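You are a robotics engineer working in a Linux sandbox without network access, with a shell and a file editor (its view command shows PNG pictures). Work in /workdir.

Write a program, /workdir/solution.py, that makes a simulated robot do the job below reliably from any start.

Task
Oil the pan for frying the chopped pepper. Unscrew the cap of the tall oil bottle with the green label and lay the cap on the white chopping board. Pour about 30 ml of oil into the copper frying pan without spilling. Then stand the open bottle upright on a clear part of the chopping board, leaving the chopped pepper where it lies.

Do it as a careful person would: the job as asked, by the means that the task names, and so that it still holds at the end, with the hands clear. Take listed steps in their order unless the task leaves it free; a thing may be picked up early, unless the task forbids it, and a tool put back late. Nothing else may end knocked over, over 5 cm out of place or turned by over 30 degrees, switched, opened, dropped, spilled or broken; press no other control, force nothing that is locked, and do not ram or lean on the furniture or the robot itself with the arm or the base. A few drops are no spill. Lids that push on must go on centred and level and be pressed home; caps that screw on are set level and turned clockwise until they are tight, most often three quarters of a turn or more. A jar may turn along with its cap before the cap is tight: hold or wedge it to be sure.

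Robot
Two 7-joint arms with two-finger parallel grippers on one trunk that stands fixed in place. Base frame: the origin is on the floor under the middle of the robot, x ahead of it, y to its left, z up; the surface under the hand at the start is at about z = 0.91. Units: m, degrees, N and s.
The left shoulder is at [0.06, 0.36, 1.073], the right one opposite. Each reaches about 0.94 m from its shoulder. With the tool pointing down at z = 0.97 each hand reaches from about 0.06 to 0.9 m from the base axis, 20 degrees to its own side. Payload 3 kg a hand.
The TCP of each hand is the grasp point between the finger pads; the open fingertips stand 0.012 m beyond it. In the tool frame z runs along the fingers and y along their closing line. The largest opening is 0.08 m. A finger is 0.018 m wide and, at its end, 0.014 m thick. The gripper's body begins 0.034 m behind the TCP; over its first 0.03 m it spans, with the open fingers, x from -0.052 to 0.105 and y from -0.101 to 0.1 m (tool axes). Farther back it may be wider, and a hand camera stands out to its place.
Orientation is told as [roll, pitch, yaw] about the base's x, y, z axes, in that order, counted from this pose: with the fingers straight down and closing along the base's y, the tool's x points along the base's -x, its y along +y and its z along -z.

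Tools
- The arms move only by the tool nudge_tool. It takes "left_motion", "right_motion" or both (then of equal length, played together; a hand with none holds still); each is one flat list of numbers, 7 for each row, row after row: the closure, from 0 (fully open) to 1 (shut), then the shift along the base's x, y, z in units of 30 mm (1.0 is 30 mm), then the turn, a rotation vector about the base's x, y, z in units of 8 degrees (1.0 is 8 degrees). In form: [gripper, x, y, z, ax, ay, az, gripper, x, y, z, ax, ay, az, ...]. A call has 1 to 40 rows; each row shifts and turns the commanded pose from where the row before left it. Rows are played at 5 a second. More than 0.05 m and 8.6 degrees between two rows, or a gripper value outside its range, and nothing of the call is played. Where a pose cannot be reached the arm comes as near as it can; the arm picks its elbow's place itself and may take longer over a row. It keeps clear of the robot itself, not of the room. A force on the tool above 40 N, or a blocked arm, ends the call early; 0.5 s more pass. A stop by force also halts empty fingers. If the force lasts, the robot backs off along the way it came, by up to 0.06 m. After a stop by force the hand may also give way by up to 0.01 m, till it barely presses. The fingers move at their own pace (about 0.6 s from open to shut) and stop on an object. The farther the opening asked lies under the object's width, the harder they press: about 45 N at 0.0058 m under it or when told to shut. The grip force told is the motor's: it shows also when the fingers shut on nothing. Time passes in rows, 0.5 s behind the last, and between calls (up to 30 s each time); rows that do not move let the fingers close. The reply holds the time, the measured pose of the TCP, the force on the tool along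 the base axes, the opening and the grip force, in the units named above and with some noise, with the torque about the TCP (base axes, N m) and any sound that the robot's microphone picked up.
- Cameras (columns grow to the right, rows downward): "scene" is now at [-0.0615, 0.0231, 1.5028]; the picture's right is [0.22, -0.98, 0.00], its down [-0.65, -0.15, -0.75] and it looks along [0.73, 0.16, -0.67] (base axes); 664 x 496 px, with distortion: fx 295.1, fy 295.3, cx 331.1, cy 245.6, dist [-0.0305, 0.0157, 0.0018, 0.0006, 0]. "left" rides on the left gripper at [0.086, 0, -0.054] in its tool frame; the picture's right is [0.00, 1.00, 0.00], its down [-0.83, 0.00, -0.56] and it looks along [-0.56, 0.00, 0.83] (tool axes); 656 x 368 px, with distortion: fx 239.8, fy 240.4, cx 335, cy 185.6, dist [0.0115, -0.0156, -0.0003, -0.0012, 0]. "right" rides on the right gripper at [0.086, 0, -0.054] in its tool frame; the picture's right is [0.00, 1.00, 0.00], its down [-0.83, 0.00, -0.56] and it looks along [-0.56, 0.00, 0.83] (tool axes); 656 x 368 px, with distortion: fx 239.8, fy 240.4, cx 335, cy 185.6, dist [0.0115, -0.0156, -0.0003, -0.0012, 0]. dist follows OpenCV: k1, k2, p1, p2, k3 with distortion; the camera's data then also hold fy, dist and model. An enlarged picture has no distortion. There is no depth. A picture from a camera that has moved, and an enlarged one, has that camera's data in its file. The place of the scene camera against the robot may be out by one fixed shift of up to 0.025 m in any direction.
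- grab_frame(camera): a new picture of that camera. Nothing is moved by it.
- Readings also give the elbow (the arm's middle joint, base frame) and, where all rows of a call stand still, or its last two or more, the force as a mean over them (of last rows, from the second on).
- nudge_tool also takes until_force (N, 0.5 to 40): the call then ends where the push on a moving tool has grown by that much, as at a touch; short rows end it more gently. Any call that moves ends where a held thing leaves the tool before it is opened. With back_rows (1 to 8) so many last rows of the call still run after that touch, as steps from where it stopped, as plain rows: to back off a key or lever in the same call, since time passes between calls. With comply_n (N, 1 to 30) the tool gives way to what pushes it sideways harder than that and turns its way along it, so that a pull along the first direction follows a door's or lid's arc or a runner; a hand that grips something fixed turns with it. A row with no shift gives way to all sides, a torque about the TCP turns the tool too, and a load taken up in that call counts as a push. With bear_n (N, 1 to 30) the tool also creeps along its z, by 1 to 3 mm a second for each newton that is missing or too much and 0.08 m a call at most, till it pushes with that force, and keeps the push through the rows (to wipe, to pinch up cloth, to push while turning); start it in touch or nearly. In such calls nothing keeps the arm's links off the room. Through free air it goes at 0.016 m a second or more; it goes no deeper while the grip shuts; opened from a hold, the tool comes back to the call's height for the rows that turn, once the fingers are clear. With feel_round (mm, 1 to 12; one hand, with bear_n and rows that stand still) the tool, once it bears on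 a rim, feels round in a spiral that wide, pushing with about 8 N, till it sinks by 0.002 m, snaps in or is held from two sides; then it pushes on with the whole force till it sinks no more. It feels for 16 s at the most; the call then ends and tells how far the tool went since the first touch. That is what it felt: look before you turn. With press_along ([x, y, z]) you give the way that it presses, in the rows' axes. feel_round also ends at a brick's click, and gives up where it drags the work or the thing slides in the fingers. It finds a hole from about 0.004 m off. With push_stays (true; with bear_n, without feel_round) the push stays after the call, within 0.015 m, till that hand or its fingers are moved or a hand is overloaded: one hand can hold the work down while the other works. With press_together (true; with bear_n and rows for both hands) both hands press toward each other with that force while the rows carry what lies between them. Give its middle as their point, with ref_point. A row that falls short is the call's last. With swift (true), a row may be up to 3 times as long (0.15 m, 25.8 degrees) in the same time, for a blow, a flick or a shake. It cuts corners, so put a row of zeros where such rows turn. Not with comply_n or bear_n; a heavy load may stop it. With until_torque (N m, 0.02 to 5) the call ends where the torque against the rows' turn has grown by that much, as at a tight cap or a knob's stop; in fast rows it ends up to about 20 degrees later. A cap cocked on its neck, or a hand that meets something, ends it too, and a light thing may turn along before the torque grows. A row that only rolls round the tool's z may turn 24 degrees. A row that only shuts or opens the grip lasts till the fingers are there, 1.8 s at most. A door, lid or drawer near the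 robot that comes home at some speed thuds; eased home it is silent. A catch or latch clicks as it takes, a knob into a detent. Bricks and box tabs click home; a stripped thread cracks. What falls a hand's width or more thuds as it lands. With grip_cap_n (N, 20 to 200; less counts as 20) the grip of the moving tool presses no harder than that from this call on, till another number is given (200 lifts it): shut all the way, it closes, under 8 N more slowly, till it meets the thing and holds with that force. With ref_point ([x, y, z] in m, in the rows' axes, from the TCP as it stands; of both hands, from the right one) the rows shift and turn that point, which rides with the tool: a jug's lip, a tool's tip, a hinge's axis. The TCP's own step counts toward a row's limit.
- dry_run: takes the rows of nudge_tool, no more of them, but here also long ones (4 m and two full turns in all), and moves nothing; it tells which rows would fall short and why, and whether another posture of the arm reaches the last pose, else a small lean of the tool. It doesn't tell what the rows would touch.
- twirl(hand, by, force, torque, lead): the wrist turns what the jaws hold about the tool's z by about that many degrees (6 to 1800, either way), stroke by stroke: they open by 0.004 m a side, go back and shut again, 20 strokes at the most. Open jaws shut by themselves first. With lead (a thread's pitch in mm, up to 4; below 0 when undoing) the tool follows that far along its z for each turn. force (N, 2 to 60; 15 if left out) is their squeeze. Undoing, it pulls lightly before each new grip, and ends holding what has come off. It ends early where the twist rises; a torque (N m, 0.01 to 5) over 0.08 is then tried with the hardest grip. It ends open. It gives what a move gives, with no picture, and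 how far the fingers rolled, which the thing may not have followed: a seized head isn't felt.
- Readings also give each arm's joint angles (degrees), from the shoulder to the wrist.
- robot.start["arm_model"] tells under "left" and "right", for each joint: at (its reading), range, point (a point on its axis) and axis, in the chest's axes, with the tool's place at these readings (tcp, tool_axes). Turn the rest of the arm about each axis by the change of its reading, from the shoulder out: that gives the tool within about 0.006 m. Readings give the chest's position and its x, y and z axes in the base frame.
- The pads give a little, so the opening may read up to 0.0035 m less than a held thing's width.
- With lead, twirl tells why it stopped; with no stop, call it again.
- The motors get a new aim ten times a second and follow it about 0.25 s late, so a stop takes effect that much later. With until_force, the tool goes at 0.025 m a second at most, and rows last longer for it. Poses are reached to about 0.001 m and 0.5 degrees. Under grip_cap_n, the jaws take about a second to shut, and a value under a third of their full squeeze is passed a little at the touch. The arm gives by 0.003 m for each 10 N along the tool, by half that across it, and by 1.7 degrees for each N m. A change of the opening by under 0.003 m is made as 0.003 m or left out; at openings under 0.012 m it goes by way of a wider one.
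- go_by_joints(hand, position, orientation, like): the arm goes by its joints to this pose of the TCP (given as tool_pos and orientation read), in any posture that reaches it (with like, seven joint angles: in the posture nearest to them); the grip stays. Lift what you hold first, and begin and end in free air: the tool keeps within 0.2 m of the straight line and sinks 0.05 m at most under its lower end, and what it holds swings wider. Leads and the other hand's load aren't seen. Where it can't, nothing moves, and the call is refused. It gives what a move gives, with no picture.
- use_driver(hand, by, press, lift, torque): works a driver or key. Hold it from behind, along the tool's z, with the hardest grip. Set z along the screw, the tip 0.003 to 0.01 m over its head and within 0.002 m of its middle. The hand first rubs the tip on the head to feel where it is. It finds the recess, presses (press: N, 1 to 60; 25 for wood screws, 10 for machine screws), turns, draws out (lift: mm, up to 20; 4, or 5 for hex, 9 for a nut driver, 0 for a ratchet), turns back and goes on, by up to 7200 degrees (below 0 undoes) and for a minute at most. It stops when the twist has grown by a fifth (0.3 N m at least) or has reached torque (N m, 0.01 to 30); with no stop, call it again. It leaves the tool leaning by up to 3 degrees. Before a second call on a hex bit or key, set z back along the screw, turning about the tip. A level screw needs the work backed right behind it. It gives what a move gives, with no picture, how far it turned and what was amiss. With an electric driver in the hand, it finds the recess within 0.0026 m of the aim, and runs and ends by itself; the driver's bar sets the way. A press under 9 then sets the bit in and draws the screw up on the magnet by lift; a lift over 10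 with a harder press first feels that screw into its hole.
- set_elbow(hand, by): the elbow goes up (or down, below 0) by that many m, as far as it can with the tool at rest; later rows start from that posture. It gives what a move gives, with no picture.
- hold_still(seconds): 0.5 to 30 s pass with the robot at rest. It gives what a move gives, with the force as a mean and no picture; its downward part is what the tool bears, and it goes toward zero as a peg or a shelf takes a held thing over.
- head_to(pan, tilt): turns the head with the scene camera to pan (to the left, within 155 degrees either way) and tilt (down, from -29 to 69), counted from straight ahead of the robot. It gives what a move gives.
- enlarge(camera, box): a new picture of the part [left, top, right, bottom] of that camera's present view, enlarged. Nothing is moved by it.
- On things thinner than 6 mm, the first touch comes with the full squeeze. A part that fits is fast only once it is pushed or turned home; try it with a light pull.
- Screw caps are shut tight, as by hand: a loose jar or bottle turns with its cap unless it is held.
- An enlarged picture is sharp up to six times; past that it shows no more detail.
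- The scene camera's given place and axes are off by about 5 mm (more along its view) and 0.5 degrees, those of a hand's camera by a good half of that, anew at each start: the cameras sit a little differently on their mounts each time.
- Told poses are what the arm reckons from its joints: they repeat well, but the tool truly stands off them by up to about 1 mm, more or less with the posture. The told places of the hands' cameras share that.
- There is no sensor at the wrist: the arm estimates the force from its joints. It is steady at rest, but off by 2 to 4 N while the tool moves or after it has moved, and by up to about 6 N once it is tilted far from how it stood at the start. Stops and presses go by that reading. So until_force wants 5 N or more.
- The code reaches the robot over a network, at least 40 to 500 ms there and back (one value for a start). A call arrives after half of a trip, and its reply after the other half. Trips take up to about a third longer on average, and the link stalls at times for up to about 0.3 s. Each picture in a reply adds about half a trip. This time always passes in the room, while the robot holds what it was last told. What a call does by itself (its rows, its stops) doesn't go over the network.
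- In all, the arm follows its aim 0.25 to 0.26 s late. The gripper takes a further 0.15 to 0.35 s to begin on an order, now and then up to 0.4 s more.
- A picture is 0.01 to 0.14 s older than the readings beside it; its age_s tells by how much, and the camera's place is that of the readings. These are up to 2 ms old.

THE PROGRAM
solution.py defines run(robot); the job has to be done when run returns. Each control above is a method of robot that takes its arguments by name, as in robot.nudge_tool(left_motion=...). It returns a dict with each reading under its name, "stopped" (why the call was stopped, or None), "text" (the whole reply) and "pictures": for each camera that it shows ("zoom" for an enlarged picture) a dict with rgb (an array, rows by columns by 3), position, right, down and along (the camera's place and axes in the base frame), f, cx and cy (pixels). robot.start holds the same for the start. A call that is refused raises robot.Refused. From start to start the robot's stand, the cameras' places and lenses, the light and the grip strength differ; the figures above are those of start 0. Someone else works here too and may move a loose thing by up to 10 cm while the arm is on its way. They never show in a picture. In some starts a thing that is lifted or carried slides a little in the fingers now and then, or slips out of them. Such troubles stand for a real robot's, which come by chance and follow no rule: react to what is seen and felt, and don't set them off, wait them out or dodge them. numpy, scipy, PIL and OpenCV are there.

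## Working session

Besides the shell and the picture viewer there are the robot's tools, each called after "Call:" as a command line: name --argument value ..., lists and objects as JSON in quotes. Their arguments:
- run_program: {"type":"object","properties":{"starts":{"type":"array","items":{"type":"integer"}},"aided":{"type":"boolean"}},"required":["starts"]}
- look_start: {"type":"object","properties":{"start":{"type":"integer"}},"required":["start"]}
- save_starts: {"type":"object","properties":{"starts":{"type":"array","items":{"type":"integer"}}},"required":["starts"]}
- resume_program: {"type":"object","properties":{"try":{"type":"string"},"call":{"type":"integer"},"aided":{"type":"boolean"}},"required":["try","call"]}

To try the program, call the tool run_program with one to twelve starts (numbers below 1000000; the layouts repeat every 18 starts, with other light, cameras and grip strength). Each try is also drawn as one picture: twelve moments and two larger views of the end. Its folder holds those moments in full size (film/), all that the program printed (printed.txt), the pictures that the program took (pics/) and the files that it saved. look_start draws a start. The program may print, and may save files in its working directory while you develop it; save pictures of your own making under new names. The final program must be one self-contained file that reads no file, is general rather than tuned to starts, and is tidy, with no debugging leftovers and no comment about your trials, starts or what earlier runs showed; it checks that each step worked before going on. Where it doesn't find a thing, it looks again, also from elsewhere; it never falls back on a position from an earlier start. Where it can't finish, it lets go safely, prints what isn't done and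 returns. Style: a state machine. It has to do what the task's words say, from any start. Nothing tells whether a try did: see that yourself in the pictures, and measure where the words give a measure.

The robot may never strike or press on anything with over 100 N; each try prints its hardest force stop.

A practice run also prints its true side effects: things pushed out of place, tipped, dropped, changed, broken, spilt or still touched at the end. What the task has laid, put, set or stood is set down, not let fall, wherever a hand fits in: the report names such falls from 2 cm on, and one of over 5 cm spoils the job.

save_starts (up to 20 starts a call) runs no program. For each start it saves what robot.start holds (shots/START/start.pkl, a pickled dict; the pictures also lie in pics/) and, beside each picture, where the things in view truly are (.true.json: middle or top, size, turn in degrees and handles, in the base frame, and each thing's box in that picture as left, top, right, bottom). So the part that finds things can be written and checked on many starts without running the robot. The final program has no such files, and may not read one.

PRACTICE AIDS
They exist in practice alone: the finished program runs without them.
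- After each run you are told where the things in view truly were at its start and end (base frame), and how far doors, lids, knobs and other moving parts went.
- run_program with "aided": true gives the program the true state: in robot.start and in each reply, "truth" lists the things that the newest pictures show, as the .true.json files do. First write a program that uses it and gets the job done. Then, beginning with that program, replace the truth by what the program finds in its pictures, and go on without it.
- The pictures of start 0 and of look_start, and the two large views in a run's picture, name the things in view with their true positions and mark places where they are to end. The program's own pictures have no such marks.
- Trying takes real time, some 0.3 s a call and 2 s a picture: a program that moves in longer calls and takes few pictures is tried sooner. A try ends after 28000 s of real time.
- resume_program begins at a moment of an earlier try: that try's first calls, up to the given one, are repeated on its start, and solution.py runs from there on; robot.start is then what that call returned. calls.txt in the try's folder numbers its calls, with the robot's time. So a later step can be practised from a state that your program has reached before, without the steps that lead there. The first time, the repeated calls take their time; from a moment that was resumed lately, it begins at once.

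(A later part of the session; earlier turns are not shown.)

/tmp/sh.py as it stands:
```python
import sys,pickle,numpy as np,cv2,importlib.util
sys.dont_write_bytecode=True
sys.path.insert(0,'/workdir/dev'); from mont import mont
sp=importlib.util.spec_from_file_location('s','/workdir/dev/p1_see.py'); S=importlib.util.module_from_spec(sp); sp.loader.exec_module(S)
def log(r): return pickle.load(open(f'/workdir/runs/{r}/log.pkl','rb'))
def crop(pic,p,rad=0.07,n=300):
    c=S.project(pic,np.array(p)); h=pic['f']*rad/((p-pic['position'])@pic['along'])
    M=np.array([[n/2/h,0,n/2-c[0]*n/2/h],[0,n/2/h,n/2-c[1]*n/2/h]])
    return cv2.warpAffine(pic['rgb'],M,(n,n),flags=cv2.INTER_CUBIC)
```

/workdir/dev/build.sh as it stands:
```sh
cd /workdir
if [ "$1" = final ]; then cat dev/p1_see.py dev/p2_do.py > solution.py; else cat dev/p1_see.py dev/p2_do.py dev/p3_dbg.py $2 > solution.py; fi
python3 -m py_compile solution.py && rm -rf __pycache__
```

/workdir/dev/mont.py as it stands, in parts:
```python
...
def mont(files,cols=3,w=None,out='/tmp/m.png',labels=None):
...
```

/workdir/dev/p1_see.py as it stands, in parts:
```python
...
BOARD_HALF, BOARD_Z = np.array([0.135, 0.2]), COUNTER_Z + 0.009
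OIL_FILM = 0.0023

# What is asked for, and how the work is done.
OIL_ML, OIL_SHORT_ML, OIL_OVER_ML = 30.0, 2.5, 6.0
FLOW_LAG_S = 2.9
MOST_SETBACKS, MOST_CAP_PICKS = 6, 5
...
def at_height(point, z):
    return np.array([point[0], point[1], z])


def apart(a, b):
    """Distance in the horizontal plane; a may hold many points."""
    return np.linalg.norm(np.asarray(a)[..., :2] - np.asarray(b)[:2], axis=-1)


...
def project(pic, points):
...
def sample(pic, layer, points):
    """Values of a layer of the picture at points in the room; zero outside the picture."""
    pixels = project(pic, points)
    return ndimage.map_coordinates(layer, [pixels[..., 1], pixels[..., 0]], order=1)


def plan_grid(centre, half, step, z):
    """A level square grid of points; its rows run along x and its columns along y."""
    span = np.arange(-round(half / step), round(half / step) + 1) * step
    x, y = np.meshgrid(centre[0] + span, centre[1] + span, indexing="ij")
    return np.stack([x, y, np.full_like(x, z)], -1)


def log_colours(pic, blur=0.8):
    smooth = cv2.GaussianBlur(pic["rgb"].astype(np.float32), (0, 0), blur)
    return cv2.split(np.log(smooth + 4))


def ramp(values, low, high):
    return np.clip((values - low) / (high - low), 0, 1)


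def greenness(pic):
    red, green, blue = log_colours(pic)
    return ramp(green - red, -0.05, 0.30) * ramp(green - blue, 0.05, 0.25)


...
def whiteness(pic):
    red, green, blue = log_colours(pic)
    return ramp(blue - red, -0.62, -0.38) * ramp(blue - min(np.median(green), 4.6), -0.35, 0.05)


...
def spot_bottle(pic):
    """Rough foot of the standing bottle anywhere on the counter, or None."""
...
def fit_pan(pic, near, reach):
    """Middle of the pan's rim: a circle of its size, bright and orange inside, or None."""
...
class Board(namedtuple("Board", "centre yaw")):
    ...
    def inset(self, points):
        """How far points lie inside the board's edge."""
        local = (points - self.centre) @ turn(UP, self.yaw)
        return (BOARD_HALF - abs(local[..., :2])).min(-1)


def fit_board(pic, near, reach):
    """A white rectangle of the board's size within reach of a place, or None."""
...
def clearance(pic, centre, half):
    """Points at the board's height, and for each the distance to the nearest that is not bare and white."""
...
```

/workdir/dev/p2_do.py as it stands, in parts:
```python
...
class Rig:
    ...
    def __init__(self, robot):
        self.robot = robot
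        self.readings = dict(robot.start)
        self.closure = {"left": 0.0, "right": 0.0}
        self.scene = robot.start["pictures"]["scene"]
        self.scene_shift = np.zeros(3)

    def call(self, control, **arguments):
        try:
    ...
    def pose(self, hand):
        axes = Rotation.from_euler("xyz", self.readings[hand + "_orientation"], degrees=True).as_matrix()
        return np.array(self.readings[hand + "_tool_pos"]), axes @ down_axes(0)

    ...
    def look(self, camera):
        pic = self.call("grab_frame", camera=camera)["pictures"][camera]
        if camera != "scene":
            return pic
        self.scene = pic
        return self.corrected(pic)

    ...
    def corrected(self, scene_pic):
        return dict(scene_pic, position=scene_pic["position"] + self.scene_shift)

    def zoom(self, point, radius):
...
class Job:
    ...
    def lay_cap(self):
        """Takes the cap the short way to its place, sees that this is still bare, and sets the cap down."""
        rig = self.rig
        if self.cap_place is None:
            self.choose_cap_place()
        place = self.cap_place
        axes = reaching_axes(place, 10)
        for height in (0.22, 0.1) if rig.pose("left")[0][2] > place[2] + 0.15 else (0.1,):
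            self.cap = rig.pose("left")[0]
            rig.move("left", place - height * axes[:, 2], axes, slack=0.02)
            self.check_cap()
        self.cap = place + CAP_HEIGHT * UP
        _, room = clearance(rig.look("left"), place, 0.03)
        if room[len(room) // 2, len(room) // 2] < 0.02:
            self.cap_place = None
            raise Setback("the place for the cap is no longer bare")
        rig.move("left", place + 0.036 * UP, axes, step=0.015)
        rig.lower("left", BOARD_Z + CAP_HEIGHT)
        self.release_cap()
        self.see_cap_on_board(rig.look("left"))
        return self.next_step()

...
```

Call:
run_program --starts '[4,0,10]' --aided true

```text
start 4: the program ran to its end; ended at 232 s after 114 calls; force stops 0; side effects: oil is still touched; picture: runs/056_start4/film.png
truly, at the start (base frame, m): olive oil bottle middle [0.525, -0.1, 1.054], turned -90.0 degrees; frying pan middle [0.505, 0.397, 0.953], turned -90.0 degrees; chopping board top [0.81, -0.02, 0.919], turned -88.0 degrees; lid middle [0.525, -0.1, 1.191], turned -90.0 degrees
truly, at the end (base frame, m): olive oil bottle middle [0.483, -0.16, 1.054], turned -90.0 degrees; frying pan middle [0.505, 0.397, 0.953], turned -90.0 degrees; chopping board top [0.81, -0.02, 0.919], turned -88.0 degrees; top drawer unit drawer middle [0.591, -0.07, 0.785], slid to 0.0 (shut 0.0, open 0.475); jalapeno piece middle [0.756, -0.068, 0.922], turned -93.0 degrees; jalapeno piece middle [0.762, -0.081, 0.923], turned -91.0 degrees; jalapeno piece middle [0.761, -0.076, 0.921], turned -91.0 degrees; jalapeno piece middle [0.765, -0.088, 0.922], turned -91.0 degrees; jalapeno piece middle [0.756, -0.06, 0.922], turned -85.0 degrees; jalapeno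 piece middle [0.765, -0.063, 0.922], turned -89.0 degrees; jalapeno piece middle [0.771, -0.061, 0.928], turned -113.0 degrees; jalapeno piece middle [0.772, -0.068, 0.921], turned -93.0 degrees; jalapeno piece middle [0.766, -0.046, 0.928], turned -124.0 degrees; jalapeno piece middle [0.774, -0.07, 0.926], turned -82.0 degrees; jalapeno piece middle [0.782, -0.096, 0.921], turned -98.0 degrees; jalapeno piece middle [0.767, -0.045, 0.922], turned -90.0 degrees
truly, parts that move: top drawer unit drawer slides from 0 (shut) to 475 (open) mm: 0 at the start, 0 to 0 on the way, 0 at the end; second drawer unit drawer slides from 0 (shut) to 475 (open) mm: 0 at the start, 0 to 0 on the way, 0 at the end
TARGET 0 [0.426 0.144 0.945] pan [0.5   0.302 0.958]
LAY_CAP: test.
foot [ 0.484 -0.16   0.91 ] cap [0.714 0.122 0.939]

reached POUR

start 0: the program ran to its end; ended at 210 s after 119 calls; force stops 0; side effects: oil is still touched; picture: runs/056_start0/film.png
truly, at the start (base frame, m): olive oil bottle middle [0.525, -0.15, 1.054], turned -90.0 degrees; frying pan middle [0.505, 0.347, 0.953], turned -90.0 degrees; chopping board top [0.81, -0.07, 0.919], turned -88.0 degrees; lid middle [0.525, -0.15, 1.191], turned -90.0 degrees
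truly, at the end (base frame, m): olive oil bottle middle [0.473, -0.156, 1.054], turned -89.0 degrees; frying pan middle [0.505, 0.347, 0.953], turned -90.0 degrees; chopping board top [0.81, -0.07, 0.919], turned -88.0 degrees; top drawer unit drawer middle [0.591, -0.12, 0.785], slid to 0.0 (shut 0.0, open 0.475); jalapeno piece middle [0.756, -0.118, 0.922], turned -93.0 degrees; jalapeno piece middle [0.756, -0.11, 0.922], turned -85.0 degrees; jalapeno piece middle [0.761, -0.126, 0.921], turned -91.0 degrees; jalapeno piece middle [0.762, -0.131, 0.923], turned -91.0 degrees; jalapeno piece middle [0.765, -0.138, 0.922], turned -91.0 degrees; jalapeno piece middle [0.765, -0.113, 0.922], turned -89.0 degrees; jalapeno piece middle [0.766, -0.096, 0.928], turned -124.0 degrees; jalapeno piece middle [0.771, -0.111, 0.928], turned -113.0 degrees; jalapeno piece middle [0.767, -0.095, 0.922], turned -90.0 degrees; jalapeno piece middle [0.772, -0.118, 0.921], turned -93.0 degrees; jalapeno piece middle [0.774, -0.12, 0.926], turned -82.0 degrees; jalapeno piece middle [0.772, -0.103, 0.926], turned -79.0 degrees
truly, parts that move: top drawer unit drawer slides from 0 (shut) to 475 (open) mm: 0 at the start, 0 to 0 on the way, 0 at the end; second drawer unit drawer slides from 0 (shut) to 475 (open) mm: 0 at the start, 0 to 0 on the way, 0 at the end
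TARGET 1 [0.534 0.083 0.945] pan [0.504 0.254 0.958]
LAY_CAP: test.
foot [ 0.474 -0.154  0.91 ] cap [0.716 0.075 0.939]

reached POUR

start 10: the program ran to its end; ended at 165 s after 98 calls; force stops 0; side effects: oil is still touched; picture: runs/056_start10/film.png
truly, at the start (base frame, m): olive oil bottle middle [0.525, -0.1, 1.054], turned -90.0 degrees; frying pan middle [0.505, 0.397, 0.953], turned -90.0 degrees; chopping board top [0.81, -0.02, 0.919], turned -88.0 degrees; lid middle [0.525, -0.1, 1.191], turned -90.0 degrees
truly, at the end (base frame, m): olive oil bottle middle [0.525, -0.1, 1.054], turned -90.0 degrees; frying pan middle [0.505, 0.397, 0.953], turned -90.0 degrees; chopping board top [0.81, -0.02, 0.919], turned -88.0 degrees; top drawer unit drawer middle [0.591, -0.07, 0.785], slid to 0.0 (shut 0.0, open 0.475); jalapeno piece middle [0.756, -0.068, 0.922], turned -93.0 degrees; jalapeno piece middle [0.756, -0.06, 0.922], turned -85.0 degrees; jalapeno piece middle [0.761, -0.076, 0.921], turned -91.0 degrees; jalapeno piece middle [0.762, -0.081, 0.923], turned -91.0 degrees; jalapeno piece middle [0.765, -0.088, 0.922], turned -91.0 degrees; jalapeno piece middle [0.765, -0.063, 0.922], turned -89.0 degrees; jalapeno piece middle [0.766, -0.046, 0.928], turned -124.0 degrees; jalapeno piece middle [0.771, -0.061, 0.928], turned -113.0 degrees; jalapeno piece middle [0.767, -0.045, 0.922], turned -90.0 degrees; jalapeno piece middle [0.772, -0.068, 0.921], turned -93.0 degrees; jalapeno piece middle [0.774, -0.07, 0.926], turned -82.0 degrees; jalapeno piece middle [0.772, -0.053, 0.926], turned -79.0 degrees
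truly, parts that move: top drawer unit drawer slides from 0 (shut) to 475 (open) mm: 0 at the start, 0 to 0 on the way, 0 at the end; second drawer unit drawer slides from 0 (shut) to 475 (open) mm: 0 at the start, 0 to 0 on the way, 0 at the end
TARGET 2 [0.645 0.204 0.945] pan [0.502 0.304 0.958]
LAY_CAP: test.
foot [ 0.525 -0.1    0.91 ] cap [0.725 0.134 0.939]

reached POUR
```

```bash
cd /workdir; python3 - <<'E'
p='dev/p2_do.py'; s=open(p).read()
a='''        for height in (0.22, 0.1) if rig.pose("left")[0][2] > place[2] + 0.15 else (0.1,):
'''
b='''        heights = [0.22, 0.1] if rig.pose("left")[0][2] > place[2] + 0.15 else [0.1]
        for height in heights:
'''
assert a in s; open(p,'w').write(s.replace(a,b))
E
sh dev/build.sh final; awk 'length>120{print FILENAME": "FNR": "length}' solution.py; grep -n "open(\|pickle\|truth\|DROP\|TODO\|clear_of_pepper\|close_in_on_cap" solution.py; cp solution.py dev/final_v4.py; python3 - <<'E'
import ast,re
s=open('/workdir/solution.py').read(); t=ast.parse(s)
names=[n.name for n in ast.walk(t) if isinstance(n,(ast.FunctionDef,ast.ClassDef))]+[x.id for n in t.body if isinstance(n,ast.Assign) for tg in n.targets for x in ast.walk(tg) if isinstance(x,ast.Name)]
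print('used once:',[n for n in names if len(re.findall(r'\b'+n+r'\b',s))<2])
E
sed -n '/def choose_cap_place/,/def release_cap/p' solution.py
```

```text
used once: ['find_bottle', 'grasp_bottle', 'regrip', 'unscrew_cap', 'lay_cap', 'find_cap', 'pick_cap', 'stand_bottle', 'recover']
    def choose_cap_place(self):
        """Picks a bare part of the board that the left hand reaches, well away from the bottle."""
        pic = self.survey_board()
        places, room = clearance(pic, self.board.centre, 0.25)
        room = np.minimum(room, self.board.inset(places))
        merit = (np.minimum(room, 0.055) - 0.1 * apart(places, SHOULDER["left"])
                 - np.maximum(0.19 - apart(places, self.foot), 0))
        if room[peak(merit)] < 0.03:
            raise Setback("the board has no room for the cap")
        self.cap_place = places[peak(merit)]

    def unscrew_cap(self):
        """The right hand holds the bottle on the counter, within reach of the left, which undoes the cap."""
        rig = self.rig
        self.shift_bottle(lambda places: apart(places, SHOULDER["left"]) - 0.65)
        self.choose_cap_place()
        foot, axes = self.bottle_pose()
        top = at_height(foot + CAP_TOP * axes[:, 0], self.foot[2] + CAP_TOP)
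        rig.move("left", top + [-0.03, 0.03, 0.07], down_axes(-45), slack=0.03)
        top = rig.sight_cap("left", top, 0.027, 0.03)
        if top is None:
            raise Setback("the cap is not seen on the bottle")
        rig.move("left", top + 0.027 * UP, down_axes(0))
        rig.move("left", top - 0.005 * UP, down_axes(0), slack=0.002, step=0.012)
        reply = rig.call("twirl", hand="left", by=-900, force=30, torque=2, lead=-3)
        if "come off" not in reply["text"]:
            rig.jaws("left", 0.0)
            raise Setback(f"the cap has not come off: {reply['stopped']}")
        self.cap_off, self.cap = True, top
        return self.lift_cap(0.035)

    def lift_cap(self, height):
        self.rig.jaws("left", 1.0, grip_cap_n=20)
        self.cap_held = True
        self.rig.nudge("left", height * UP, step=0.008)
        self.check_cap()
        return State.LAY_CAP

    def check_cap(self):
        if not self.rig.grips("left", 0.016, 0.038):
            raise Setback("the cap is not in the left hand")

    def lay_cap(self):
        """Takes the cap the short way to its place, sees that this is still bare, and sets the cap down."""
        rig = self.rig
        if self.cap_place is None:
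            self.choose_cap_place()
        place = self.cap_place
        axes = reaching_axes(place, 10)
        heights = [0.22, 0.1] if rig.pose("left")[0][2] > place[2] + 0.15 else [0.1]
        for height in heights:
            self.cap = rig.pose("left")[0]
            rig.move("left", place - height * axes[:, 2], axes, slack=0.02)
            self.check_cap()
        self.cap = place + CAP_HEIGHT * UP
        _, room = clearance(rig.look("left"), place, 0.03)
        if room[len(room) // 2, len(room) // 2] < 0.02:
            self.cap_place = None
            raise Setback("the place for the cap is no longer bare")
        rig.move("left", place + 0.036 * UP, axes, step=0.015)
        rig.lower("left", BOARD_Z + CAP_HEIGHT)
        self.release_cap()
        self.see_cap_on_board(rig.look("left"))
        return self.next_step()

    def release_cap(self):
```

Call:
run_program --starts '[5200,5201,5202,5203,5204,5205,5206,5207,5208,5209,5210,5211]'

```text
start 5200: the program ran to its end; ended at 293 s after 291 calls; force stops 0; side effects: none; picture: runs/057_start5200/film.png
truly, at the start (base frame, m): olive oil bottle middle [0.575, -0.15, 1.054], turned -90.0 degrees; frying pan middle [0.555, 0.347, 0.953], turned -90.0 degrees; chopping board top [0.86, -0.07, 0.919], turned -88.0 degrees; lid middle [0.575, -0.15, 1.191], turned -90.0 degrees
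truly, at the end (base frame, m): olive oil bottle middle [0.779, -0.016, 1.063], turned -105.0 degrees; frying pan middle [0.555, 0.347, 0.953], turned -90.0 degrees; chopping board top [0.86, -0.07, 0.919], turned -88.0 degrees
truly, parts that move: top drawer unit drawer slides from 0 (shut) to 475 (open) mm: 0 at the start, 0 to 0 on the way, 0 at the end; second drawer unit drawer slides from 0 (shut) to 475 (open) mm: 0 at the start, 0 to 0 on the way, 0 at the end
POUR: the bottle is not seen well seated in the fingers.
Done: about 31 ml are in the pan; cap and bottle are on the board.

start 5201: the program ran to its end; ended at 319 s after 316 calls; force stops 0; side effects: none; picture: runs/057_start5201/film.png
truly, at the start (base frame, m): olive oil bottle middle [0.575, -0.15, 1.054], turned -90.0 degrees; frying pan middle [0.555, 0.347, 0.953], turned -90.0 degrees; chopping board top [0.86, -0.07, 0.919], turned -88.0 degrees; lid middle [0.575, -0.15, 1.191], turned -90.0 degrees
truly, at the end (base frame, m): olive oil bottle middle [0.783, -0.008, 1.063], turned -105.0 degrees; frying pan middle [0.555, 0.347, 0.953], turned -90.0 degrees; chopping board top [0.86, -0.07, 0.919], turned -88.0 degrees
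truly, parts that move: top drawer unit drawer slides from 0 (shut) to 475 (open) mm: 0 at the start, 0 to 0 on the way, 0 at the end; second drawer unit drawer slides from 0 (shut) to 475 (open) mm: 0 at the start, 0 to 0 on the way, 0 at the end
STAND_BOTTLE: the bottle is not seen well seated in the fingers.
Done: about 31 ml are in the pan; cap and bottle are on the board.

start 5202: the program ran to its end; ended at 307 s after 239 calls; force stops 0; side effects: none; picture: runs/057_start5202/film.png
truly, at the start (base frame, m): olive oil bottle middle [0.525, -0.15, 1.054], turned -90.0 degrees; frying pan middle [0.505, 0.347, 0.953], turned -90.0 degrees; chopping board top [0.81, -0.07, 0.919], turned -88.0 degrees; lid middle [0.525, -0.15, 1.191], turned -90.0 degrees
truly, at the end (base frame, m): olive oil bottle middle [0.738, -0.017, 1.063], turned -106.0 degrees; frying pan middle [0.505, 0.347, 0.953], turned -90.0 degrees; chopping board top [0.81, -0.07, 0.919], turned -88.0 degrees
truly, parts that move: top drawer unit drawer slides from 0 (shut) to 475 (open) mm: 0 at the start, 0 to 0 on the way, 0 at the end
Done: about 31 ml are in the pan; cap and bottle are on the board.

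start 5203: the program ran to its end; ended at 296 s after 256 calls; force stops 0; side effects: none; picture: runs/057_start5203/film.png
truly, at the start (base frame, m): olive oil bottle middle [0.525, -0.1, 1.054], turned -90.0 degrees; frying pan middle [0.505, 0.397, 0.953], turned -90.0 degrees; chopping board top [0.81, -0.02, 0.919], turned -88.0 degrees; lid middle [0.525, -0.1, 1.191], turned -90.0 degrees
truly, at the end (base frame, m): olive oil bottle middle [0.727, 0.033, 1.063], turned -105.0 degrees; frying pan middle [0.505, 0.397, 0.953], turned -90.0 degrees; chopping board top [0.81, -0.02, 0.919], turned -88.0 degrees; front left burner cap middle [0.5, -0.598, 0.935], turned -90.0 degrees
truly, parts that move: top drawer unit drawer slides from 0 (shut) to 475 (open) mm: 0 at the start, 0 to 0 on the way, 0 at the end
POUR: the bottle is not seen well seated in the fingers.
Done: about 29 ml are in the pan; cap and bottle are on the board.

start 5204: the program ran to its end; ended at 275 s after 267 calls; force stops 0; side effects: none; picture: runs/057_start5204/film.png
truly, at the start (base frame, m): olive oil bottle middle [0.575, -0.15, 1.054], turned -90.0 degrees; frying pan middle [0.555, 0.347, 0.953], turned -90.0 degrees; chopping board top [0.86, -0.07, 0.919], turned -88.0 degrees; lid middle [0.575, -0.15, 1.191], turned -90.0 degrees
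truly, at the end (base frame, m): olive oil bottle middle [0.78, -0.018, 1.063], turned -106.0 degrees; frying pan middle [0.555, 0.347, 0.953], turned -90.0 degrees; chopping board top [0.86, -0.07, 0.919], turned -88.0 degrees
truly, parts that move: top drawer unit drawer slides from 0 (shut) to 475 (open) mm: 0 at the start, 0 to 0 on the way, 0 at the end
Done: about 31 ml are in the pan; cap and bottle are on the board.

start 5205: the program ran to its end; ended at 372 s after 251 calls; force stops 0; side effects: none; picture: runs/057_start5205/film.png
truly, at the start (base frame, m): olive oil bottle middle [0.525, -0.15, 1.054], turned -90.0 degrees; frying pan middle [0.505, 0.347, 0.953], turned -90.0 degrees; chopping board top [0.81, -0.07, 0.919], turned -88.0 degrees; lid middle [0.525, -0.15, 1.191], turned -90.0 degrees
truly, at the end (base frame, m): olive oil bottle middle [0.733, -0.013, 1.063], turned -105.0 degrees; frying pan middle [0.505, 0.347, 0.953], turned -90.0 degrees; chopping board top [0.81, -0.07, 0.919], turned -88.0 degrees
truly, parts that move: top drawer unit drawer slides from 0 (shut) to 475 (open) mm: 0 at the start, 0 to 0 on the way, 0 at the end; second drawer unit drawer slides from 0 (shut) to 475 (open) mm: 0 at the start, 0 to 0 on the way, 0 at the end
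UNSCREW_CAP: the bottle is not seen well seated in the fingers.
Done: about 31 ml are in the pan; cap and bottle are on the board.

start 5206: the program ran to its end; ended at 208 s after 112 calls; force stops 0; side effects: none; picture: runs/057_start5206/film.png
truly, at the start (base frame, m): olive oil bottle middle [0.525, -0.1, 1.054], turned -90.0 degrees; frying pan middle [0.505, 0.397, 0.953], turned -90.0 degrees; chopping board top [0.81, -0.02, 0.919], turned -88.0 degrees; lid middle [0.525, -0.1, 1.191], turned -90.0 degrees
truly, at the end (base frame, m): olive oil bottle middle [0.524, -0.1, 1.054], turned -89.0 degrees; frying pan middle [0.505, 0.397, 0.953], turned -90.0 degrees; chopping board top [0.81, -0.02, 0.919], turned -88.0 degrees
truly, parts that move: top drawer unit drawer slides from 0 (shut) to 475 (open) mm: 0 at the start, 0 to 0 on the way, 0 at the end
LAY_CAP: the place for the cap is no longer bare.
LAY_CAP: the place for the cap is no longer bare.
LAY_CAP: the place for the cap is no longer bare.
LAY_CAP: the place for the cap is no longer bare.
LAY_CAP: the place for the cap is no longer bare.
LAY_CAP: the place for the cap is no longer bare.
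LAY_CAP: the place for the cap is no longer bare.
Not done: laying the cap on the board; pouring 30 ml (about 0 ml are in the pan); standing the bottle on the board.

start 5207: the program ran to its end; ended at 280 s after 261 calls; force stops 0; side effects: none; picture: runs/057_start5207/film.png
truly, at the start (base frame, m): olive oil bottle middle [0.575, -0.15, 1.054], turned -90.0 degrees; frying pan middle [0.555, 0.347, 0.953], turned -90.0 degrees; chopping board top [0.86, -0.07, 0.919], turned -88.0 degrees; lid middle [0.575, -0.15, 1.191], turned -90.0 degrees
truly, at the end (base frame, m): olive oil bottle middle [0.78, -0.017, 1.063], turned -105.0 degrees; frying pan middle [0.555, 0.347, 0.953], turned -90.0 degrees; chopping board top [0.86, -0.07, 0.919], turned -88.0 degrees
truly, parts that move: top drawer unit drawer slides from 0 (shut) to 475 (open) mm: 0 at the start, 0 to 0 on the way, 0 at the end; second drawer unit drawer slides from 0 (shut) to 475 (open) mm: 0 at the start, 0 to 0 on the way, 0 at the end
Done: about 29 ml are in the pan; cap and bottle are on the board.

start 5208: the program ran to its end; ended at 273 s after 237 calls; force stops 0; side effects: none; picture: runs/057_start5208/film.png
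truly, at the start (base frame, m): olive oil bottle middle [0.525, -0.15, 1.054], turned -90.0 degrees; frying pan middle [0.505, 0.347, 0.953], turned -90.0 degrees; chopping board top [0.81, -0.07, 0.919], turned -88.0 degrees; lid middle [0.525, -0.15, 1.191], turned -90.0 degrees
truly, at the end (base frame, m): olive oil bottle middle [0.737, -0.023, 1.063], turned -105.0 degrees; frying pan middle [0.505, 0.347, 0.953], turned -90.0 degrees; chopping board top [0.81, -0.07, 0.919], turned -88.0 degrees
truly, parts that move: top drawer unit drawer slides from 0 (shut) to 475 (open) mm: 0 at the start, 0 to 0 on the way, 0 at the end
Done: about 29 ml are in the pan; cap and bottle are on the board.

start 5209: the program ran to its end; ended at 275 s after 228 calls; force stops 0; side effects: none; picture: runs/057_start5209/film.png
truly, at the start (base frame, m): olive oil bottle middle [0.525, -0.1, 1.054], turned -90.0 degrees; frying pan middle [0.505, 0.397, 0.953], turned -90.0 degrees; chopping board top [0.81, -0.02, 0.919], turned -88.0 degrees; lid middle [0.525, -0.1, 1.191], turned -90.0 degrees
truly, at the end (base frame, m): olive oil bottle middle [0.732, 0.034, 1.063], turned -106.0 degrees; frying pan middle [0.505, 0.397, 0.953], turned -90.0 degrees; chopping board top [0.81, -0.02, 0.919], turned -88.0 degrees; front left burner cap middle [0.5, -0.598, 0.935], turned -90.0 degrees
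truly, parts that move: top drawer unit drawer slides from 0 (shut) to 475 (open) mm: 0 at the start, 0 to 0 on the way, 0 at the end
Done: about 31 ml are in the pan; cap and bottle are on the board.

start 5210: the program ran to its end; ended at 369 s after 293 calls; force stops 0; side effects: none; picture: runs/057_start5210/film.png
truly, at the start (base frame, m): olive oil bottle middle [0.575, -0.15, 1.054], turned -90.0 degrees; frying pan middle [0.555, 0.347, 0.953], turned -90.0 degrees; chopping board top [0.86, -0.07, 0.919], turned -88.0 degrees; lid middle [0.575, -0.15, 1.191], turned -90.0 degrees
truly, at the end (base frame, m): olive oil bottle middle [0.778, -0.011, 1.063], turned -105.0 degrees; frying pan middle [0.555, 0.347, 0.953], turned -90.0 degrees; chopping board top [0.86, -0.07, 0.919], turned -88.0 degrees
truly, parts that move: top drawer unit drawer slides from 0 (shut) to 475 (open) mm: 0 at the start, 0 to 0 on the way, 0 at the end; second drawer unit drawer slides from 0 (shut) to 475 (open) mm: 0 at the start, 0 to 0 on the way, 0 at the end
Done: about 32 ml are in the pan; cap and bottle are on the board.

start 5211: the program ran to its end; ended at 288 s after 233 calls; force stops 0; side effects: none; picture: runs/057_start5211/film.png
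truly, at the start (base frame, m): olive oil bottle middle [0.525, -0.15, 1.054], turned -90.0 degrees; frying pan middle [0.505, 0.347, 0.953], turned -90.0 degrees; chopping board top [0.81, -0.07, 0.919], turned -88.0 degrees; lid middle [0.525, -0.15, 1.191], turned -90.0 degrees
truly, at the end (base frame, m): olive oil bottle middle [0.728, -0.014, 1.063], turned -105.0 degrees; frying pan middle [0.505, 0.347, 0.953], turned -90.0 degrees; chopping board top [0.81, -0.07, 0.919], turned -88.0 degrees
truly, parts that move: top drawer unit drawer slides from 0 (shut) to 475 (open) mm: 0 at the start, 0 to 0 on the way, 0 at the end; second drawer unit drawer slides from 0 (shut) to 475 (open) mm: 0 at the start, 0 to 0 on the way, 0 at the end
Done: about 28 ml are in the pan; cap and bottle are on the board.
```

```bash
cd /workdir; cat >> /tmp/sh.py <<'E'
import json,glob
from PIL import Image
def load(f):
    d=json.load(open(f[:-4]+'.json')); d={k:(np.array(v) if isinstance(v,list) else v) for k,v in d.items()}; d['rgb']=np.array(Image.open(f).convert('RGB')); return d
E
python3 - <<'E'
exec(open('/tmp/sh.py').read())
fs=sorted(glob.glob('/workdir/runs/057_start5206/pics/*_left.png'))
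for f in fs[:8]: print(f[-12:],load(f)['position'])
cl=[f for f in fs if load(f)['position'][2]<1.1]
p=load(cl[0]); p0=load(fs[0])
place=np.array([0.72,0.13,S.BOARD_Z])
ims=[p0['rgb'],p['rgb'],np.repeat((S.whiteness(p0)*255).astype(np.uint8)[...,None],3,2),np.repeat((S.whiteness(p)*255).astype(np.uint8)[...,None],3,2)]
r,g,b=S.log_colours(p); px=S.project(p,place).astype(int); print(px,p['rgb'][px[1],px[0]],(b-r)[px[1],px[0]],b[px[1],px[0]],np.median(g))
mont(ims,2,None)
E
```

```text
000_left.png [0.3589 0.1945 1.4587]
031_left.png [0.539  0.1668 1.3078]
035_left.png [ 0.4872 -0.0194  1.2817]
038_left.png [ 0.4539 -0.1462  1.282 ]
048_left.png [0.6197 0.1602 1.0553]
055_left.png [0.5441 0.1606 1.3087]
059_left.png [0.6203 0.161  1.0557]
066_left.png [0.5443 0.1607 1.307 ]
[342 157] [156 112  89] -0.5400801 4.530496 4.4749455
```

View /tmp/m.png

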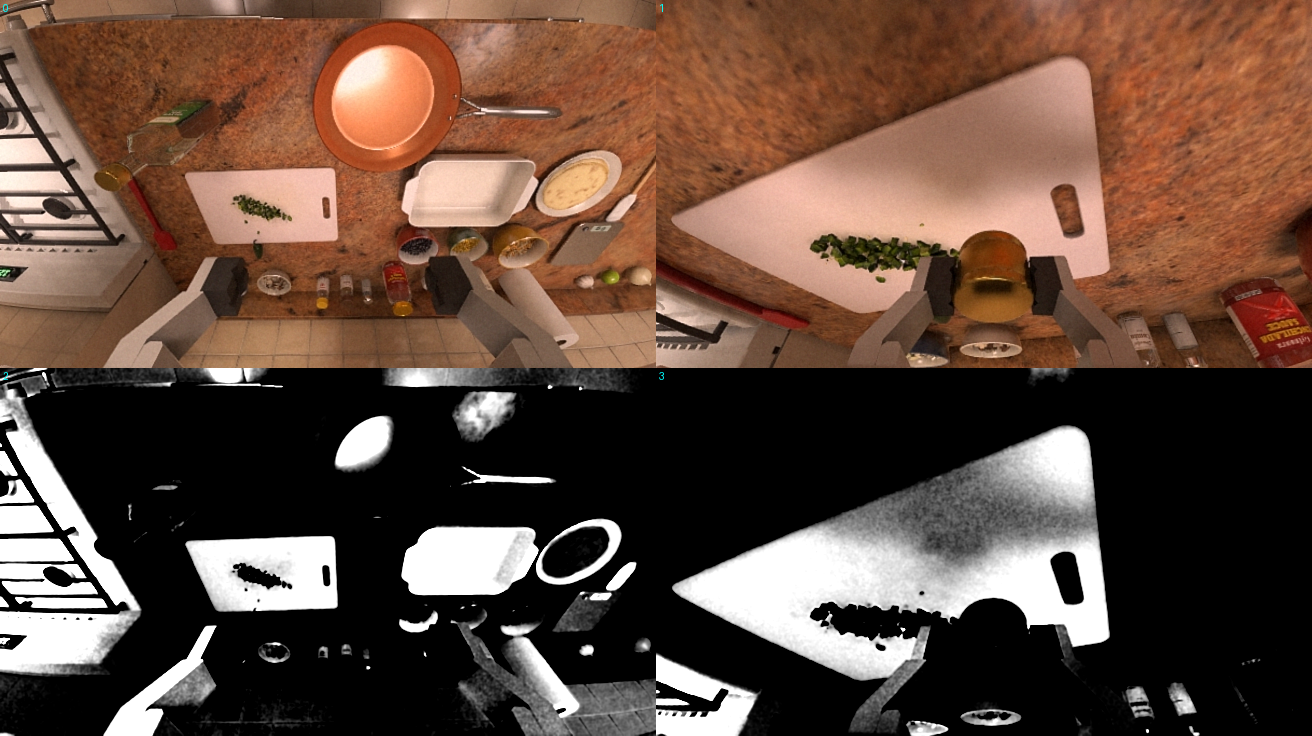

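```bash
cd /workdir; cat > /tmp/cast.py <<'E'
exec(open('/tmp/sh.py').read())
import re,os
np.set_printoptions(precision=2,suppress=True,linewidth=200)
rows={}
srcs=[(f.split('/')[-2],pickle.load(open(f,'rb'))['pictures']) for f in glob.glob('/workdir/shots/*/start.pkl')]
for d in glob.glob('/workdir/runs/0[45]*_start[1-5][0-9][0-9][0-9]'):
    if os.path.exists(d+'/pics/000_left.png'): srcs.append((d.split('start')[-1],{c:load(f'{d}/pics/000_{c}.png') for c in('scene','left','right')}))
srcs=dict(srcs); pickle.dump(srcs,open('/tmp/starts.pkl','wb'))
def white(p,q=95):
    r,g,b=S.log_colours(p,1.5); ok=(g>np.percentile(g,50))&(r<np.log(250))
    k=ok&((b-r)>np.percentile((b-r)[ok],90))
    return np.median((b-r)[k]),np.median((g-r)[k]),np.median(g)
for c in('scene','left','right'):
    W=np.array([white(v[c]) for v in srcs.values()]); 
    M=np.array([[np.median(x) for x in (lambda r,g,b:(b-r,g-r))(*S.log_colours(v[c]))] for v in srcs.values()])
    print(c,len(W)); print('  white b-r',np.percentile(W[:,0],[0,2,10,50,90,98,100]),' g-r',np.percentile(W[:,1],[0,2,10,50,90,98,100]),' med g',np.percentile(W[:,2],[0,2,50,98,100]))
    print('  median b-r',np.percentile(M[:,0],[0,2,10,50,90,98,100]),' g-r',np.percentile(M[:,1],[0,2,10,50,90,98,100]))
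    k=list(srcs); o=np.argsort(W[:,0]); print('  warmest',[(k[i],round(float(W[i,0]),2)) for i in o[:5]],'coolest',[(k[i],round(float(W[i,0]),2)) for i in o[-3:]])
E
python3 /tmp/cast.py
```

```text
scene 158
  white b-r [-0.29 -0.23 -0.18 -0.11 -0.05 -0.01  0.11]  g-r [-0.17 -0.12 -0.1  -0.06 -0.02  0.    0.05]  med g [4.26 4.42 4.58 4.77 4.9 ]
  median b-r [-0.64 -0.6  -0.55 -0.46 -0.39 -0.34 -0.21]  g-r [-0.33 -0.29 -0.26 -0.21 -0.18 -0.15 -0.08]
  warmest [('21', -0.29), ('2003', -0.25), ('2001', -0.24), ('4102', -0.23), ('1008', -0.21)] coolest [('4104', 0.0), ('41', 0.01), ('5201', 0.11)]
left 158
  white b-r [-0.25 -0.2  -0.17 -0.1  -0.03  0.02  0.04]  g-r [-0.16 -0.1  -0.09 -0.05 -0.01  0.01  0.04]  med g [4.2  4.42 4.62 4.81 4.92]
  median b-r [-0.8  -0.74 -0.69 -0.58 -0.45 -0.38 -0.36]  g-r [-0.39 -0.37 -0.34 -0.28 -0.22 -0.19 -0.15]
  warmest [('5206', -0.25), ('12', -0.23), ('1007', -0.2), ('4102', -0.2), ('27', -0.2)] coolest [('64', 0.02), ('76', 0.04), ('78', 0.04)]
right 158
  white b-r [-0.22 -0.14 -0.11 -0.05  0.02  0.07  0.16]  g-r [-0.14 -0.06 -0.05 -0.02  0.01  0.04  0.11]  med g [4.3  4.41 4.58 4.81 4.97]
  median b-r [-0.6  -0.52 -0.49 -0.42 -0.34 -0.29 -0.19]  g-r [-0.33 -0.25 -0.23 -0.19 -0.16 -0.13 -0.06]
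  warmest [('44', -0.22), ('4111', -0.14), ('12', -0.14), ('4108', -0.14), ('1005', -0.14)] coolest [('39', 0.1), ('4110', 0.12), ('1010', 0.16)]
```

```bash
cd /workdir; cat > /tmp/cast2.py <<'E'
exec(open('/tmp/sh.py').read())
import os
np.set_printoptions(precision=2,suppress=True,linewidth=200)
def white(p):
    r,g,b=S.log_colours(p,1.5); ok=(g>np.percentile(g,50))&(r<np.log(250))
    k=ok&((b-r)>np.percentile((b-r)[ok],90))
    return np.median((b-r)[k]),np.median((g-r)[k])
R=[];D={}
for d in sorted(glob.glob('/workdir/runs/0[345]*_start*')):
    s=d.split('start')[-1]
    if not os.path.exists(d+'/pics/000_left.png'): continue
    fs=sorted(glob.glob(d+'/pics/*_left.json')); js=[json.load(open(f)) for f in fs]
    sv=[f for f,j in zip(fs,js) if abs(j['position'][2]-1.308)<0.004 and j['along'][0]>0.6]
    cl=[f for f,j in zip(fs,js) if abs(j['position'][2]-1.055)<0.006 and j['along'][0]>0.55]
    if not sv or not cl: continue
    D[s]=(d+'/pics/000_left.png',sv[0][:-4]+'png',cl[0][:-4]+'png')
pickle.dump(D,open('/tmp/D.pkl','wb'))
for s,(f0,f1,f2) in D.items():
    p0,p1,p2=load(f0),load(f1),load(f2)
    B=S.fit_board(p1,S.WORK_CENTRE+[0.15,-0.07],0.2)
    if B is None: print('no board',s); continue
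    g=S.plan_grid(B.centre,0.26,0.003,S.BOARD_Z).reshape(-1,3); ins=B.inset(g)
    r,gr,b=S.log_colours(p1); v=S.sample(p1,b-r,g)
    place=B.centre+[-0.085,0.12,0]; r2,g2,b2=S.log_colours(p2); pl=S.plan_grid(place,0.025,0.0015,S.BOARD_Z).reshape(-1,3)
    v2=S.sample(p2,b2-r2,pl); out2=S.sample(p2,b2-r2,g[(ins<-0.01)&(ins>-0.05)&(S.apart(g,place)<0.11)])
    R.append([int(s),white(p0)[0],white(p1)[0],white(p2)[0],np.median(v[ins>0.01]),v2.min(),np.percentile(v[(ins<-0.01)&(ins>-0.05)],90),np.percentile(out2[out2!=0],90),np.percentile(S.sample(p2,b2,pl),1)-min(np.median(g2),4.6)])
R=np.array(R); print(len(R))
for i,n in enumerate('w_start w_survey w_close board_lit board_shadow_min granite90 granite90close bright'.split(),1):
    print(f'{n:18s}',np.percentile(R[:,i],[0,5,50,95,100]),'sd',R[:,i].std().round(3),' minus w_start',np.percentile(R[:,i]-R[:,1],[0,5,50,95,100]),(R[:,i]-R[:,1]).std().round(3))
E
python3 /tmp/cast2.py
```

```text
103
w_start            [-0.25 -0.2  -0.1  -0.02  0.02] sd 0.054  minus w_start [0. 0. 0. 0. 0.] 0.0
w_survey           [-0.23 -0.16 -0.08 -0.    0.04] sd 0.055  minus w_start [-0.03 -0.01  0.02  0.06  0.1 ] 0.022
w_close            [-0.35 -0.29 -0.19 -0.11 -0.02] sd 0.058  minus w_start [-0.15 -0.12 -0.09 -0.05 -0.03] 0.023
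board_lit          [-0.38 -0.31 -0.22 -0.15 -0.1 ] sd 0.053  minus w_start [-0.16 -0.15 -0.12 -0.07  0.  ] 0.026
board_shadow_min   [-1.6  -1.52 -0.4  -0.32 -0.3 ] sd 0.32  minus w_start [-1.54 -1.38 -0.3  -0.26 -0.23] 0.314
granite90          [-0.89 -0.84 -0.74 -0.65 -0.61] sd 0.058  minus w_start [-0.72 -0.67 -0.64 -0.59 -0.57] 0.025
granite90close     [-0.9  -0.85 -0.77 -0.67 -0.58] sd 0.059  minus w_start [-0.74 -0.69 -0.66 -0.61 -0.59] 0.024
bright             [-1.32 -1.23  0.06  0.21  0.28] sd 0.373  minus w_start [-1.28 -1.1   0.17  0.3   0.44] 0.372
```

```bash
cd /workdir; cp dev/p1_see.py /tmp/p1_old.py; python3 - <<'E'
def edit(p, pairs):
    s=open(p).read()
    for a,b in pairs:
        assert s.count(a)==1, a
        s=s.replace(a,b)
    open(p,'w').write(s)
edit('dev/p1_see.py',[('''def log_colours(pic, blur=0.8):
    smooth = cv2.GaussianBlur(pic["rgb"].astype(np.float32), (0, 0), blur)
    return cv2.split(np.log(smooth + 4))
''','''def log_colours(pic, blur=0.8):
    smooth = cv2.GaussianBlur(pic["rgb"].astype(np.float32), (0, 0), blur)
    return cv2.split(np.log(smooth + 4) - pic.get("cast", 0))


def colour_cast(pic):
    """By how much a camera's log colours are off, judged by the whitest things that it shows."""
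    red, green, blue = log_colours(pic, 1.5)
    lit = (green > np.median(green)) & (red < np.log(250))
    white = lit & (blue - red >= np.percentile((blue - red)[lit], 90))
    tint = np.array([np.median((colour - green)[white]) for colour in (red, green, blue)])
    return np.clip(tint - LAMPLIT_WHITE, -0.2, 0.2).astype(np.float32)
'''),
('''OIL_FILM = 0.0023
''','''OIL_FILM = 0.0023

# Log colours of white under the kitchen's lamps: red, green and blue, less green.
LAMPLIT_WHITE = np.array([0.055, 0.0, -0.05])
''')])
edit('dev/p2_do.py',[('''        self.scene_shift = np.zeros(3)
''','''        self.scene_shift = np.zeros(3)
        self.casts = {camera: colour_cast(pic) for camera, pic in robot.start["pictures"].items()}
'''),
('''        if camera != "scene":
            return pic
''','''        if camera != "scene":
            return dict(pic, cast=self.casts[camera])
'''),
('''        return dict(scene_pic, position=scene_pic["position"] + self.scene_shift)
''','''        return dict(scene_pic, position=scene_pic["position"] + self.scene_shift, cast=self.casts["scene"])
''')])
E
cat > /tmp/reg.py <<'E'
exec(open('/tmp/sh.py').read())
import os
from multiprocessing import Pool
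np.set_printoptions(precision=3,suppress=True,linewidth=200)
D=pickle.load(open('/tmp/D.pkl','rb'))
def one(s):
    f0,f1,f2=D[s]; p0,p1,p2=load(f0),load(f1),load(f2); c=S.colour_cast(p0); out=[int(s)]
    x=np.cross(p2['right'],np.cross(p2['along'],p2['right'])); 
    tz=0.83*p2['along']-0.56*p2['down']; tx=-0.56*p2['along']-0.83*p2['down']; tcp=p2['position']-0.086*tx+0.054*tz
    place=S.at_height(tcp+tz*(S.BOARD_Z-tcp[2])/tz[2],S.BOARD_Z)
    for cast in (0,c):
        q1,q2=dict(p1,cast=cast),dict(p2,cast=cast)
        B=S.fit_board(q1,S.WORK_CENTRE+[0.15,-0.07],0.2)
        _,room=S.clearance(q2,place,0.03); w=S.sample(q2,S.whiteness(q2),S.plan_grid(place,0.02,0.0015,S.BOARD_Z)).min()
        pl,r1=S.clearance(q1,B.centre,0.25); ins=B.inset(pl)
        out+=[*B.centre[:2],room[len(room)//2,len(room)//2],w,(r1[ins>0]>0).mean(),(r1[(ins<-0.008)&(ins>-0.04)]>0).mean()]
    return out
R=np.array(Pool(4).map(one,list(D)))
for n,i in (('room',3),('min whiteness',4),('bare share on board',5),('bare share off board',6)):
    print(f'{n:22s} old',np.percentile(R[:,i],[0,2,5,10,50,100]),' new',np.percentile(R[:,i+6],[0,2,5,10,50,100]))
print('board diff mm',np.percentile(1000*np.linalg.norm(R[:,1:3]-R[:,7:9],axis=1),[50,95,100]))
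print(R[np.argsort(R[:,10])[:10]][:,[0,3,4,9,10]])
E
nproc; python3 /tmp/reg.py
```

```text
2
room                   old [0.    0.    0.    0.032 0.032 0.032]  new [0.    0.    0.    0.032 0.032 0.032]
min whiteness          old [0.    0.    0.    0.319 0.904 1.   ]  new [0.    0.    0.    0.512 0.894 1.   ]
bare share on board    old [0.893 0.894 0.902 0.91  0.925 0.939]  new [0.901 0.905 0.908 0.911 0.925 0.936]
bare share off board   old [0.    0.    0.    0.    0.004 0.034]  new [0.    0.    0.    0.    0.004 0.022]
board diff mm [0.25  2.596 3.721]
[[28.     0.     0.     0.     0.   ]
 [27.     0.     0.     0.     0.   ]
 [25.     0.     0.     0.     0.   ]
 [24.     0.     0.     0.     0.   ]
 [32.     0.     0.     0.     0.   ]
 [31.     0.     0.     0.     0.   ]
 [30.     0.     0.     0.     0.   ]
 [29.     0.     0.     0.     0.   ]
 [34.     0.     0.     0.     0.   ]
 [10.     0.032  0.685  0.032  0.396]]
```

```bash
cd /workdir; cat > /tmp/reg2.py <<'E'
exec(open('/tmp/sh.py').read())
np.set_printoptions(precision=3,suppress=True,linewidth=200)
D=pickle.load(open('/tmp/D.pkl','rb')); R=[]
for s,(f0,f1,f2) in D.items():
    if 24<=int(s)<=34: continue
    p0,p2=load(f0),load(f2); c=S.colour_cast(p0); q=dict(p2,cast=c)
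    tz=0.83*p2['along']-0.56*p2['down']; tx=-0.56*p2['along']-0.83*p2['down']; tcp=p2['position']-0.086*tx+0.054*tz
    place=S.at_height(tcp+tz*(S.BOARD_Z-tcp[2])/tz[2],S.BOARD_Z); g=S.plan_grid(place,0.02,0.0015,S.BOARD_Z).reshape(-1,3); g=g[S.apart(g,place)<0.02]
    r,gr,b=S.log_colours(q)
    R.append([int(s),S.sample(q,S.whiteness(q),g).min(),S.sample(q,b-r,g).min(),S.sample(q,b,g).min()-min(np.median(gr),4.6),c[0],c[2]])
R=np.array(R); print(R[np.argsort(R[:,1])[:10]]); print(np.percentile(R,[0,5,50,95,100],axis=0)); print(R[R[:,0]==5206]); print(D['10'])
E
python3 /tmp/reg2.py
```

```text
[[  10.       0.48    -0.456   -0.103   -0.025    0.058]
 [4106.       0.526   -0.424   -0.097    0.039   -0.028]
 [2001.       0.531   -0.423   -0.095   -0.011   -0.043]
 [  20.       0.593   -0.432   -0.051   -0.027    0.04 ]
 [4110.       0.609   -0.446   -0.025   -0.023    0.035]
 [  38.       0.615   -0.439   -0.033   -0.022    0.016]
 [3011.       0.644   -0.413   -0.055    0.032   -0.031]
 [   2.       0.685   -0.419   -0.027    0.018   -0.02 ]
 [3008.       0.708   -0.432    0.01    -0.073    0.002]
 [1001.       0.715   -0.43    -0.002   -0.033    0.002]]
[[   0.       0.48    -0.456   -0.103   -0.073   -0.066]
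 [   4.55     0.612   -0.432   -0.041   -0.046   -0.043]
 [2001.5      0.928   -0.394    0.064   -0.007   -0.005]
 [5206.45     1.      -0.362    0.18     0.043    0.042]
 [5211.       1.      -0.323    0.3      0.102    0.06 ]]
[[5206.       0.804   -0.427    0.049    0.102   -0.039]]
('/workdir/runs/056_start10/pics/000_left.png', '/workdir/runs/056_start10/pics/032_left.png', '/workdir/runs/056_start10/pics/103_left.png')
```

```bash
cd /workdir; sed -i 's/min(np.median(green), 4.6), -0.35, 0.05)/min(np.median(green), 4.6), -0.5, -0.05)/' dev/p1_see.py; grep -n "min(np.median(green)" dev/p1_see.py; python3 /tmp/reg.py | head -5; python3 /tmp/reg2.py | head -3; cat > /tmp/reg3.py <<'E'
exec(open('/tmp/sh.py').read())
import os
from multiprocessing import Pool
sp=importlib.util.spec_from_file_location('o','/tmp/p1_old.py'); O=importlib.util.module_from_spec(sp); sp.loader.exec_module(O)
np.set_printoptions(precision=3,suppress=True,linewidth=200)
starts=pickle.load(open('/tmp/starts.pkl','rb'))
def d(a,b): return np.nan if a is None and b is None else 999 if b is None else -999 if a is None else 1000*float(S.apart(a,b))
def one(s):
    p=starts[s]['scene']; q=dict(p,cast=S.colour_cast(p))
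    b0,b1=O.fit_board(p,O.WORK_CENTRE,0.45),S.fit_board(q,S.WORK_CENTRE,0.45)
    return [int(s),d(O.spot_bottle(p),S.spot_bottle(q)),d(O.fit_pan(p,O.WORK_CENTRE,0.55),S.fit_pan(q,S.WORK_CENTRE,0.55)),d(b0 and b0.centre,b1 and b1.centre)]
R=np.array(Pool(2).map(one,list(starts)))
for i,n in enumerate(('bottle','pan','board'),1):
    v=R[:,i]; print(n,'both none',np.isnan(v).sum(),'lost',R[v==999,0],'gained',R[v==-999,0],'diff',np.percentile(v[abs(v)<900],[50,95,100]))
E
time python3 /tmp/reg3.py
```

```text
148:    return ramp(blue - red, -0.62, -0.38) * ramp(blue - min(np.median(green), 4.6), -0.5, -0.05)
room                   old [0.    0.    0.    0.032 0.032 0.032]  new [0.    0.    0.    0.032 0.032 0.032]
min whiteness          old [0.    0.    0.    0.453 0.942 1.   ]  new [0.    0.    0.    0.717 0.916 1.   ]
bare share on board    old [0.895 0.896 0.906 0.916 0.928 0.945]  new [0.904 0.908 0.912 0.915 0.928 0.94 ]
bare share off board   old [0.    0.    0.    0.001 0.006 0.037]  new [0.    0.001 0.001 0.002 0.006 0.028]
board diff mm [0.295 2.514 5.971]
[[  10.       0.664   -0.456   -0.103   -0.025    0.058]
 [4110.       0.724   -0.446   -0.025   -0.023    0.035]
 [4106.       0.745   -0.424   -0.097    0.039   -0.028]
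bottle both none 0 lost [] gained [] diff [ 0.     8.    17.889]
pan both none 0 lost [] gained [] diff [0. 0. 0.]
board both none 0 lost [] gained [] diff [ 1.129 11.3   25.57 ]
real	1m13.463s
user	2m10.563s
sys	0m12.014s
```

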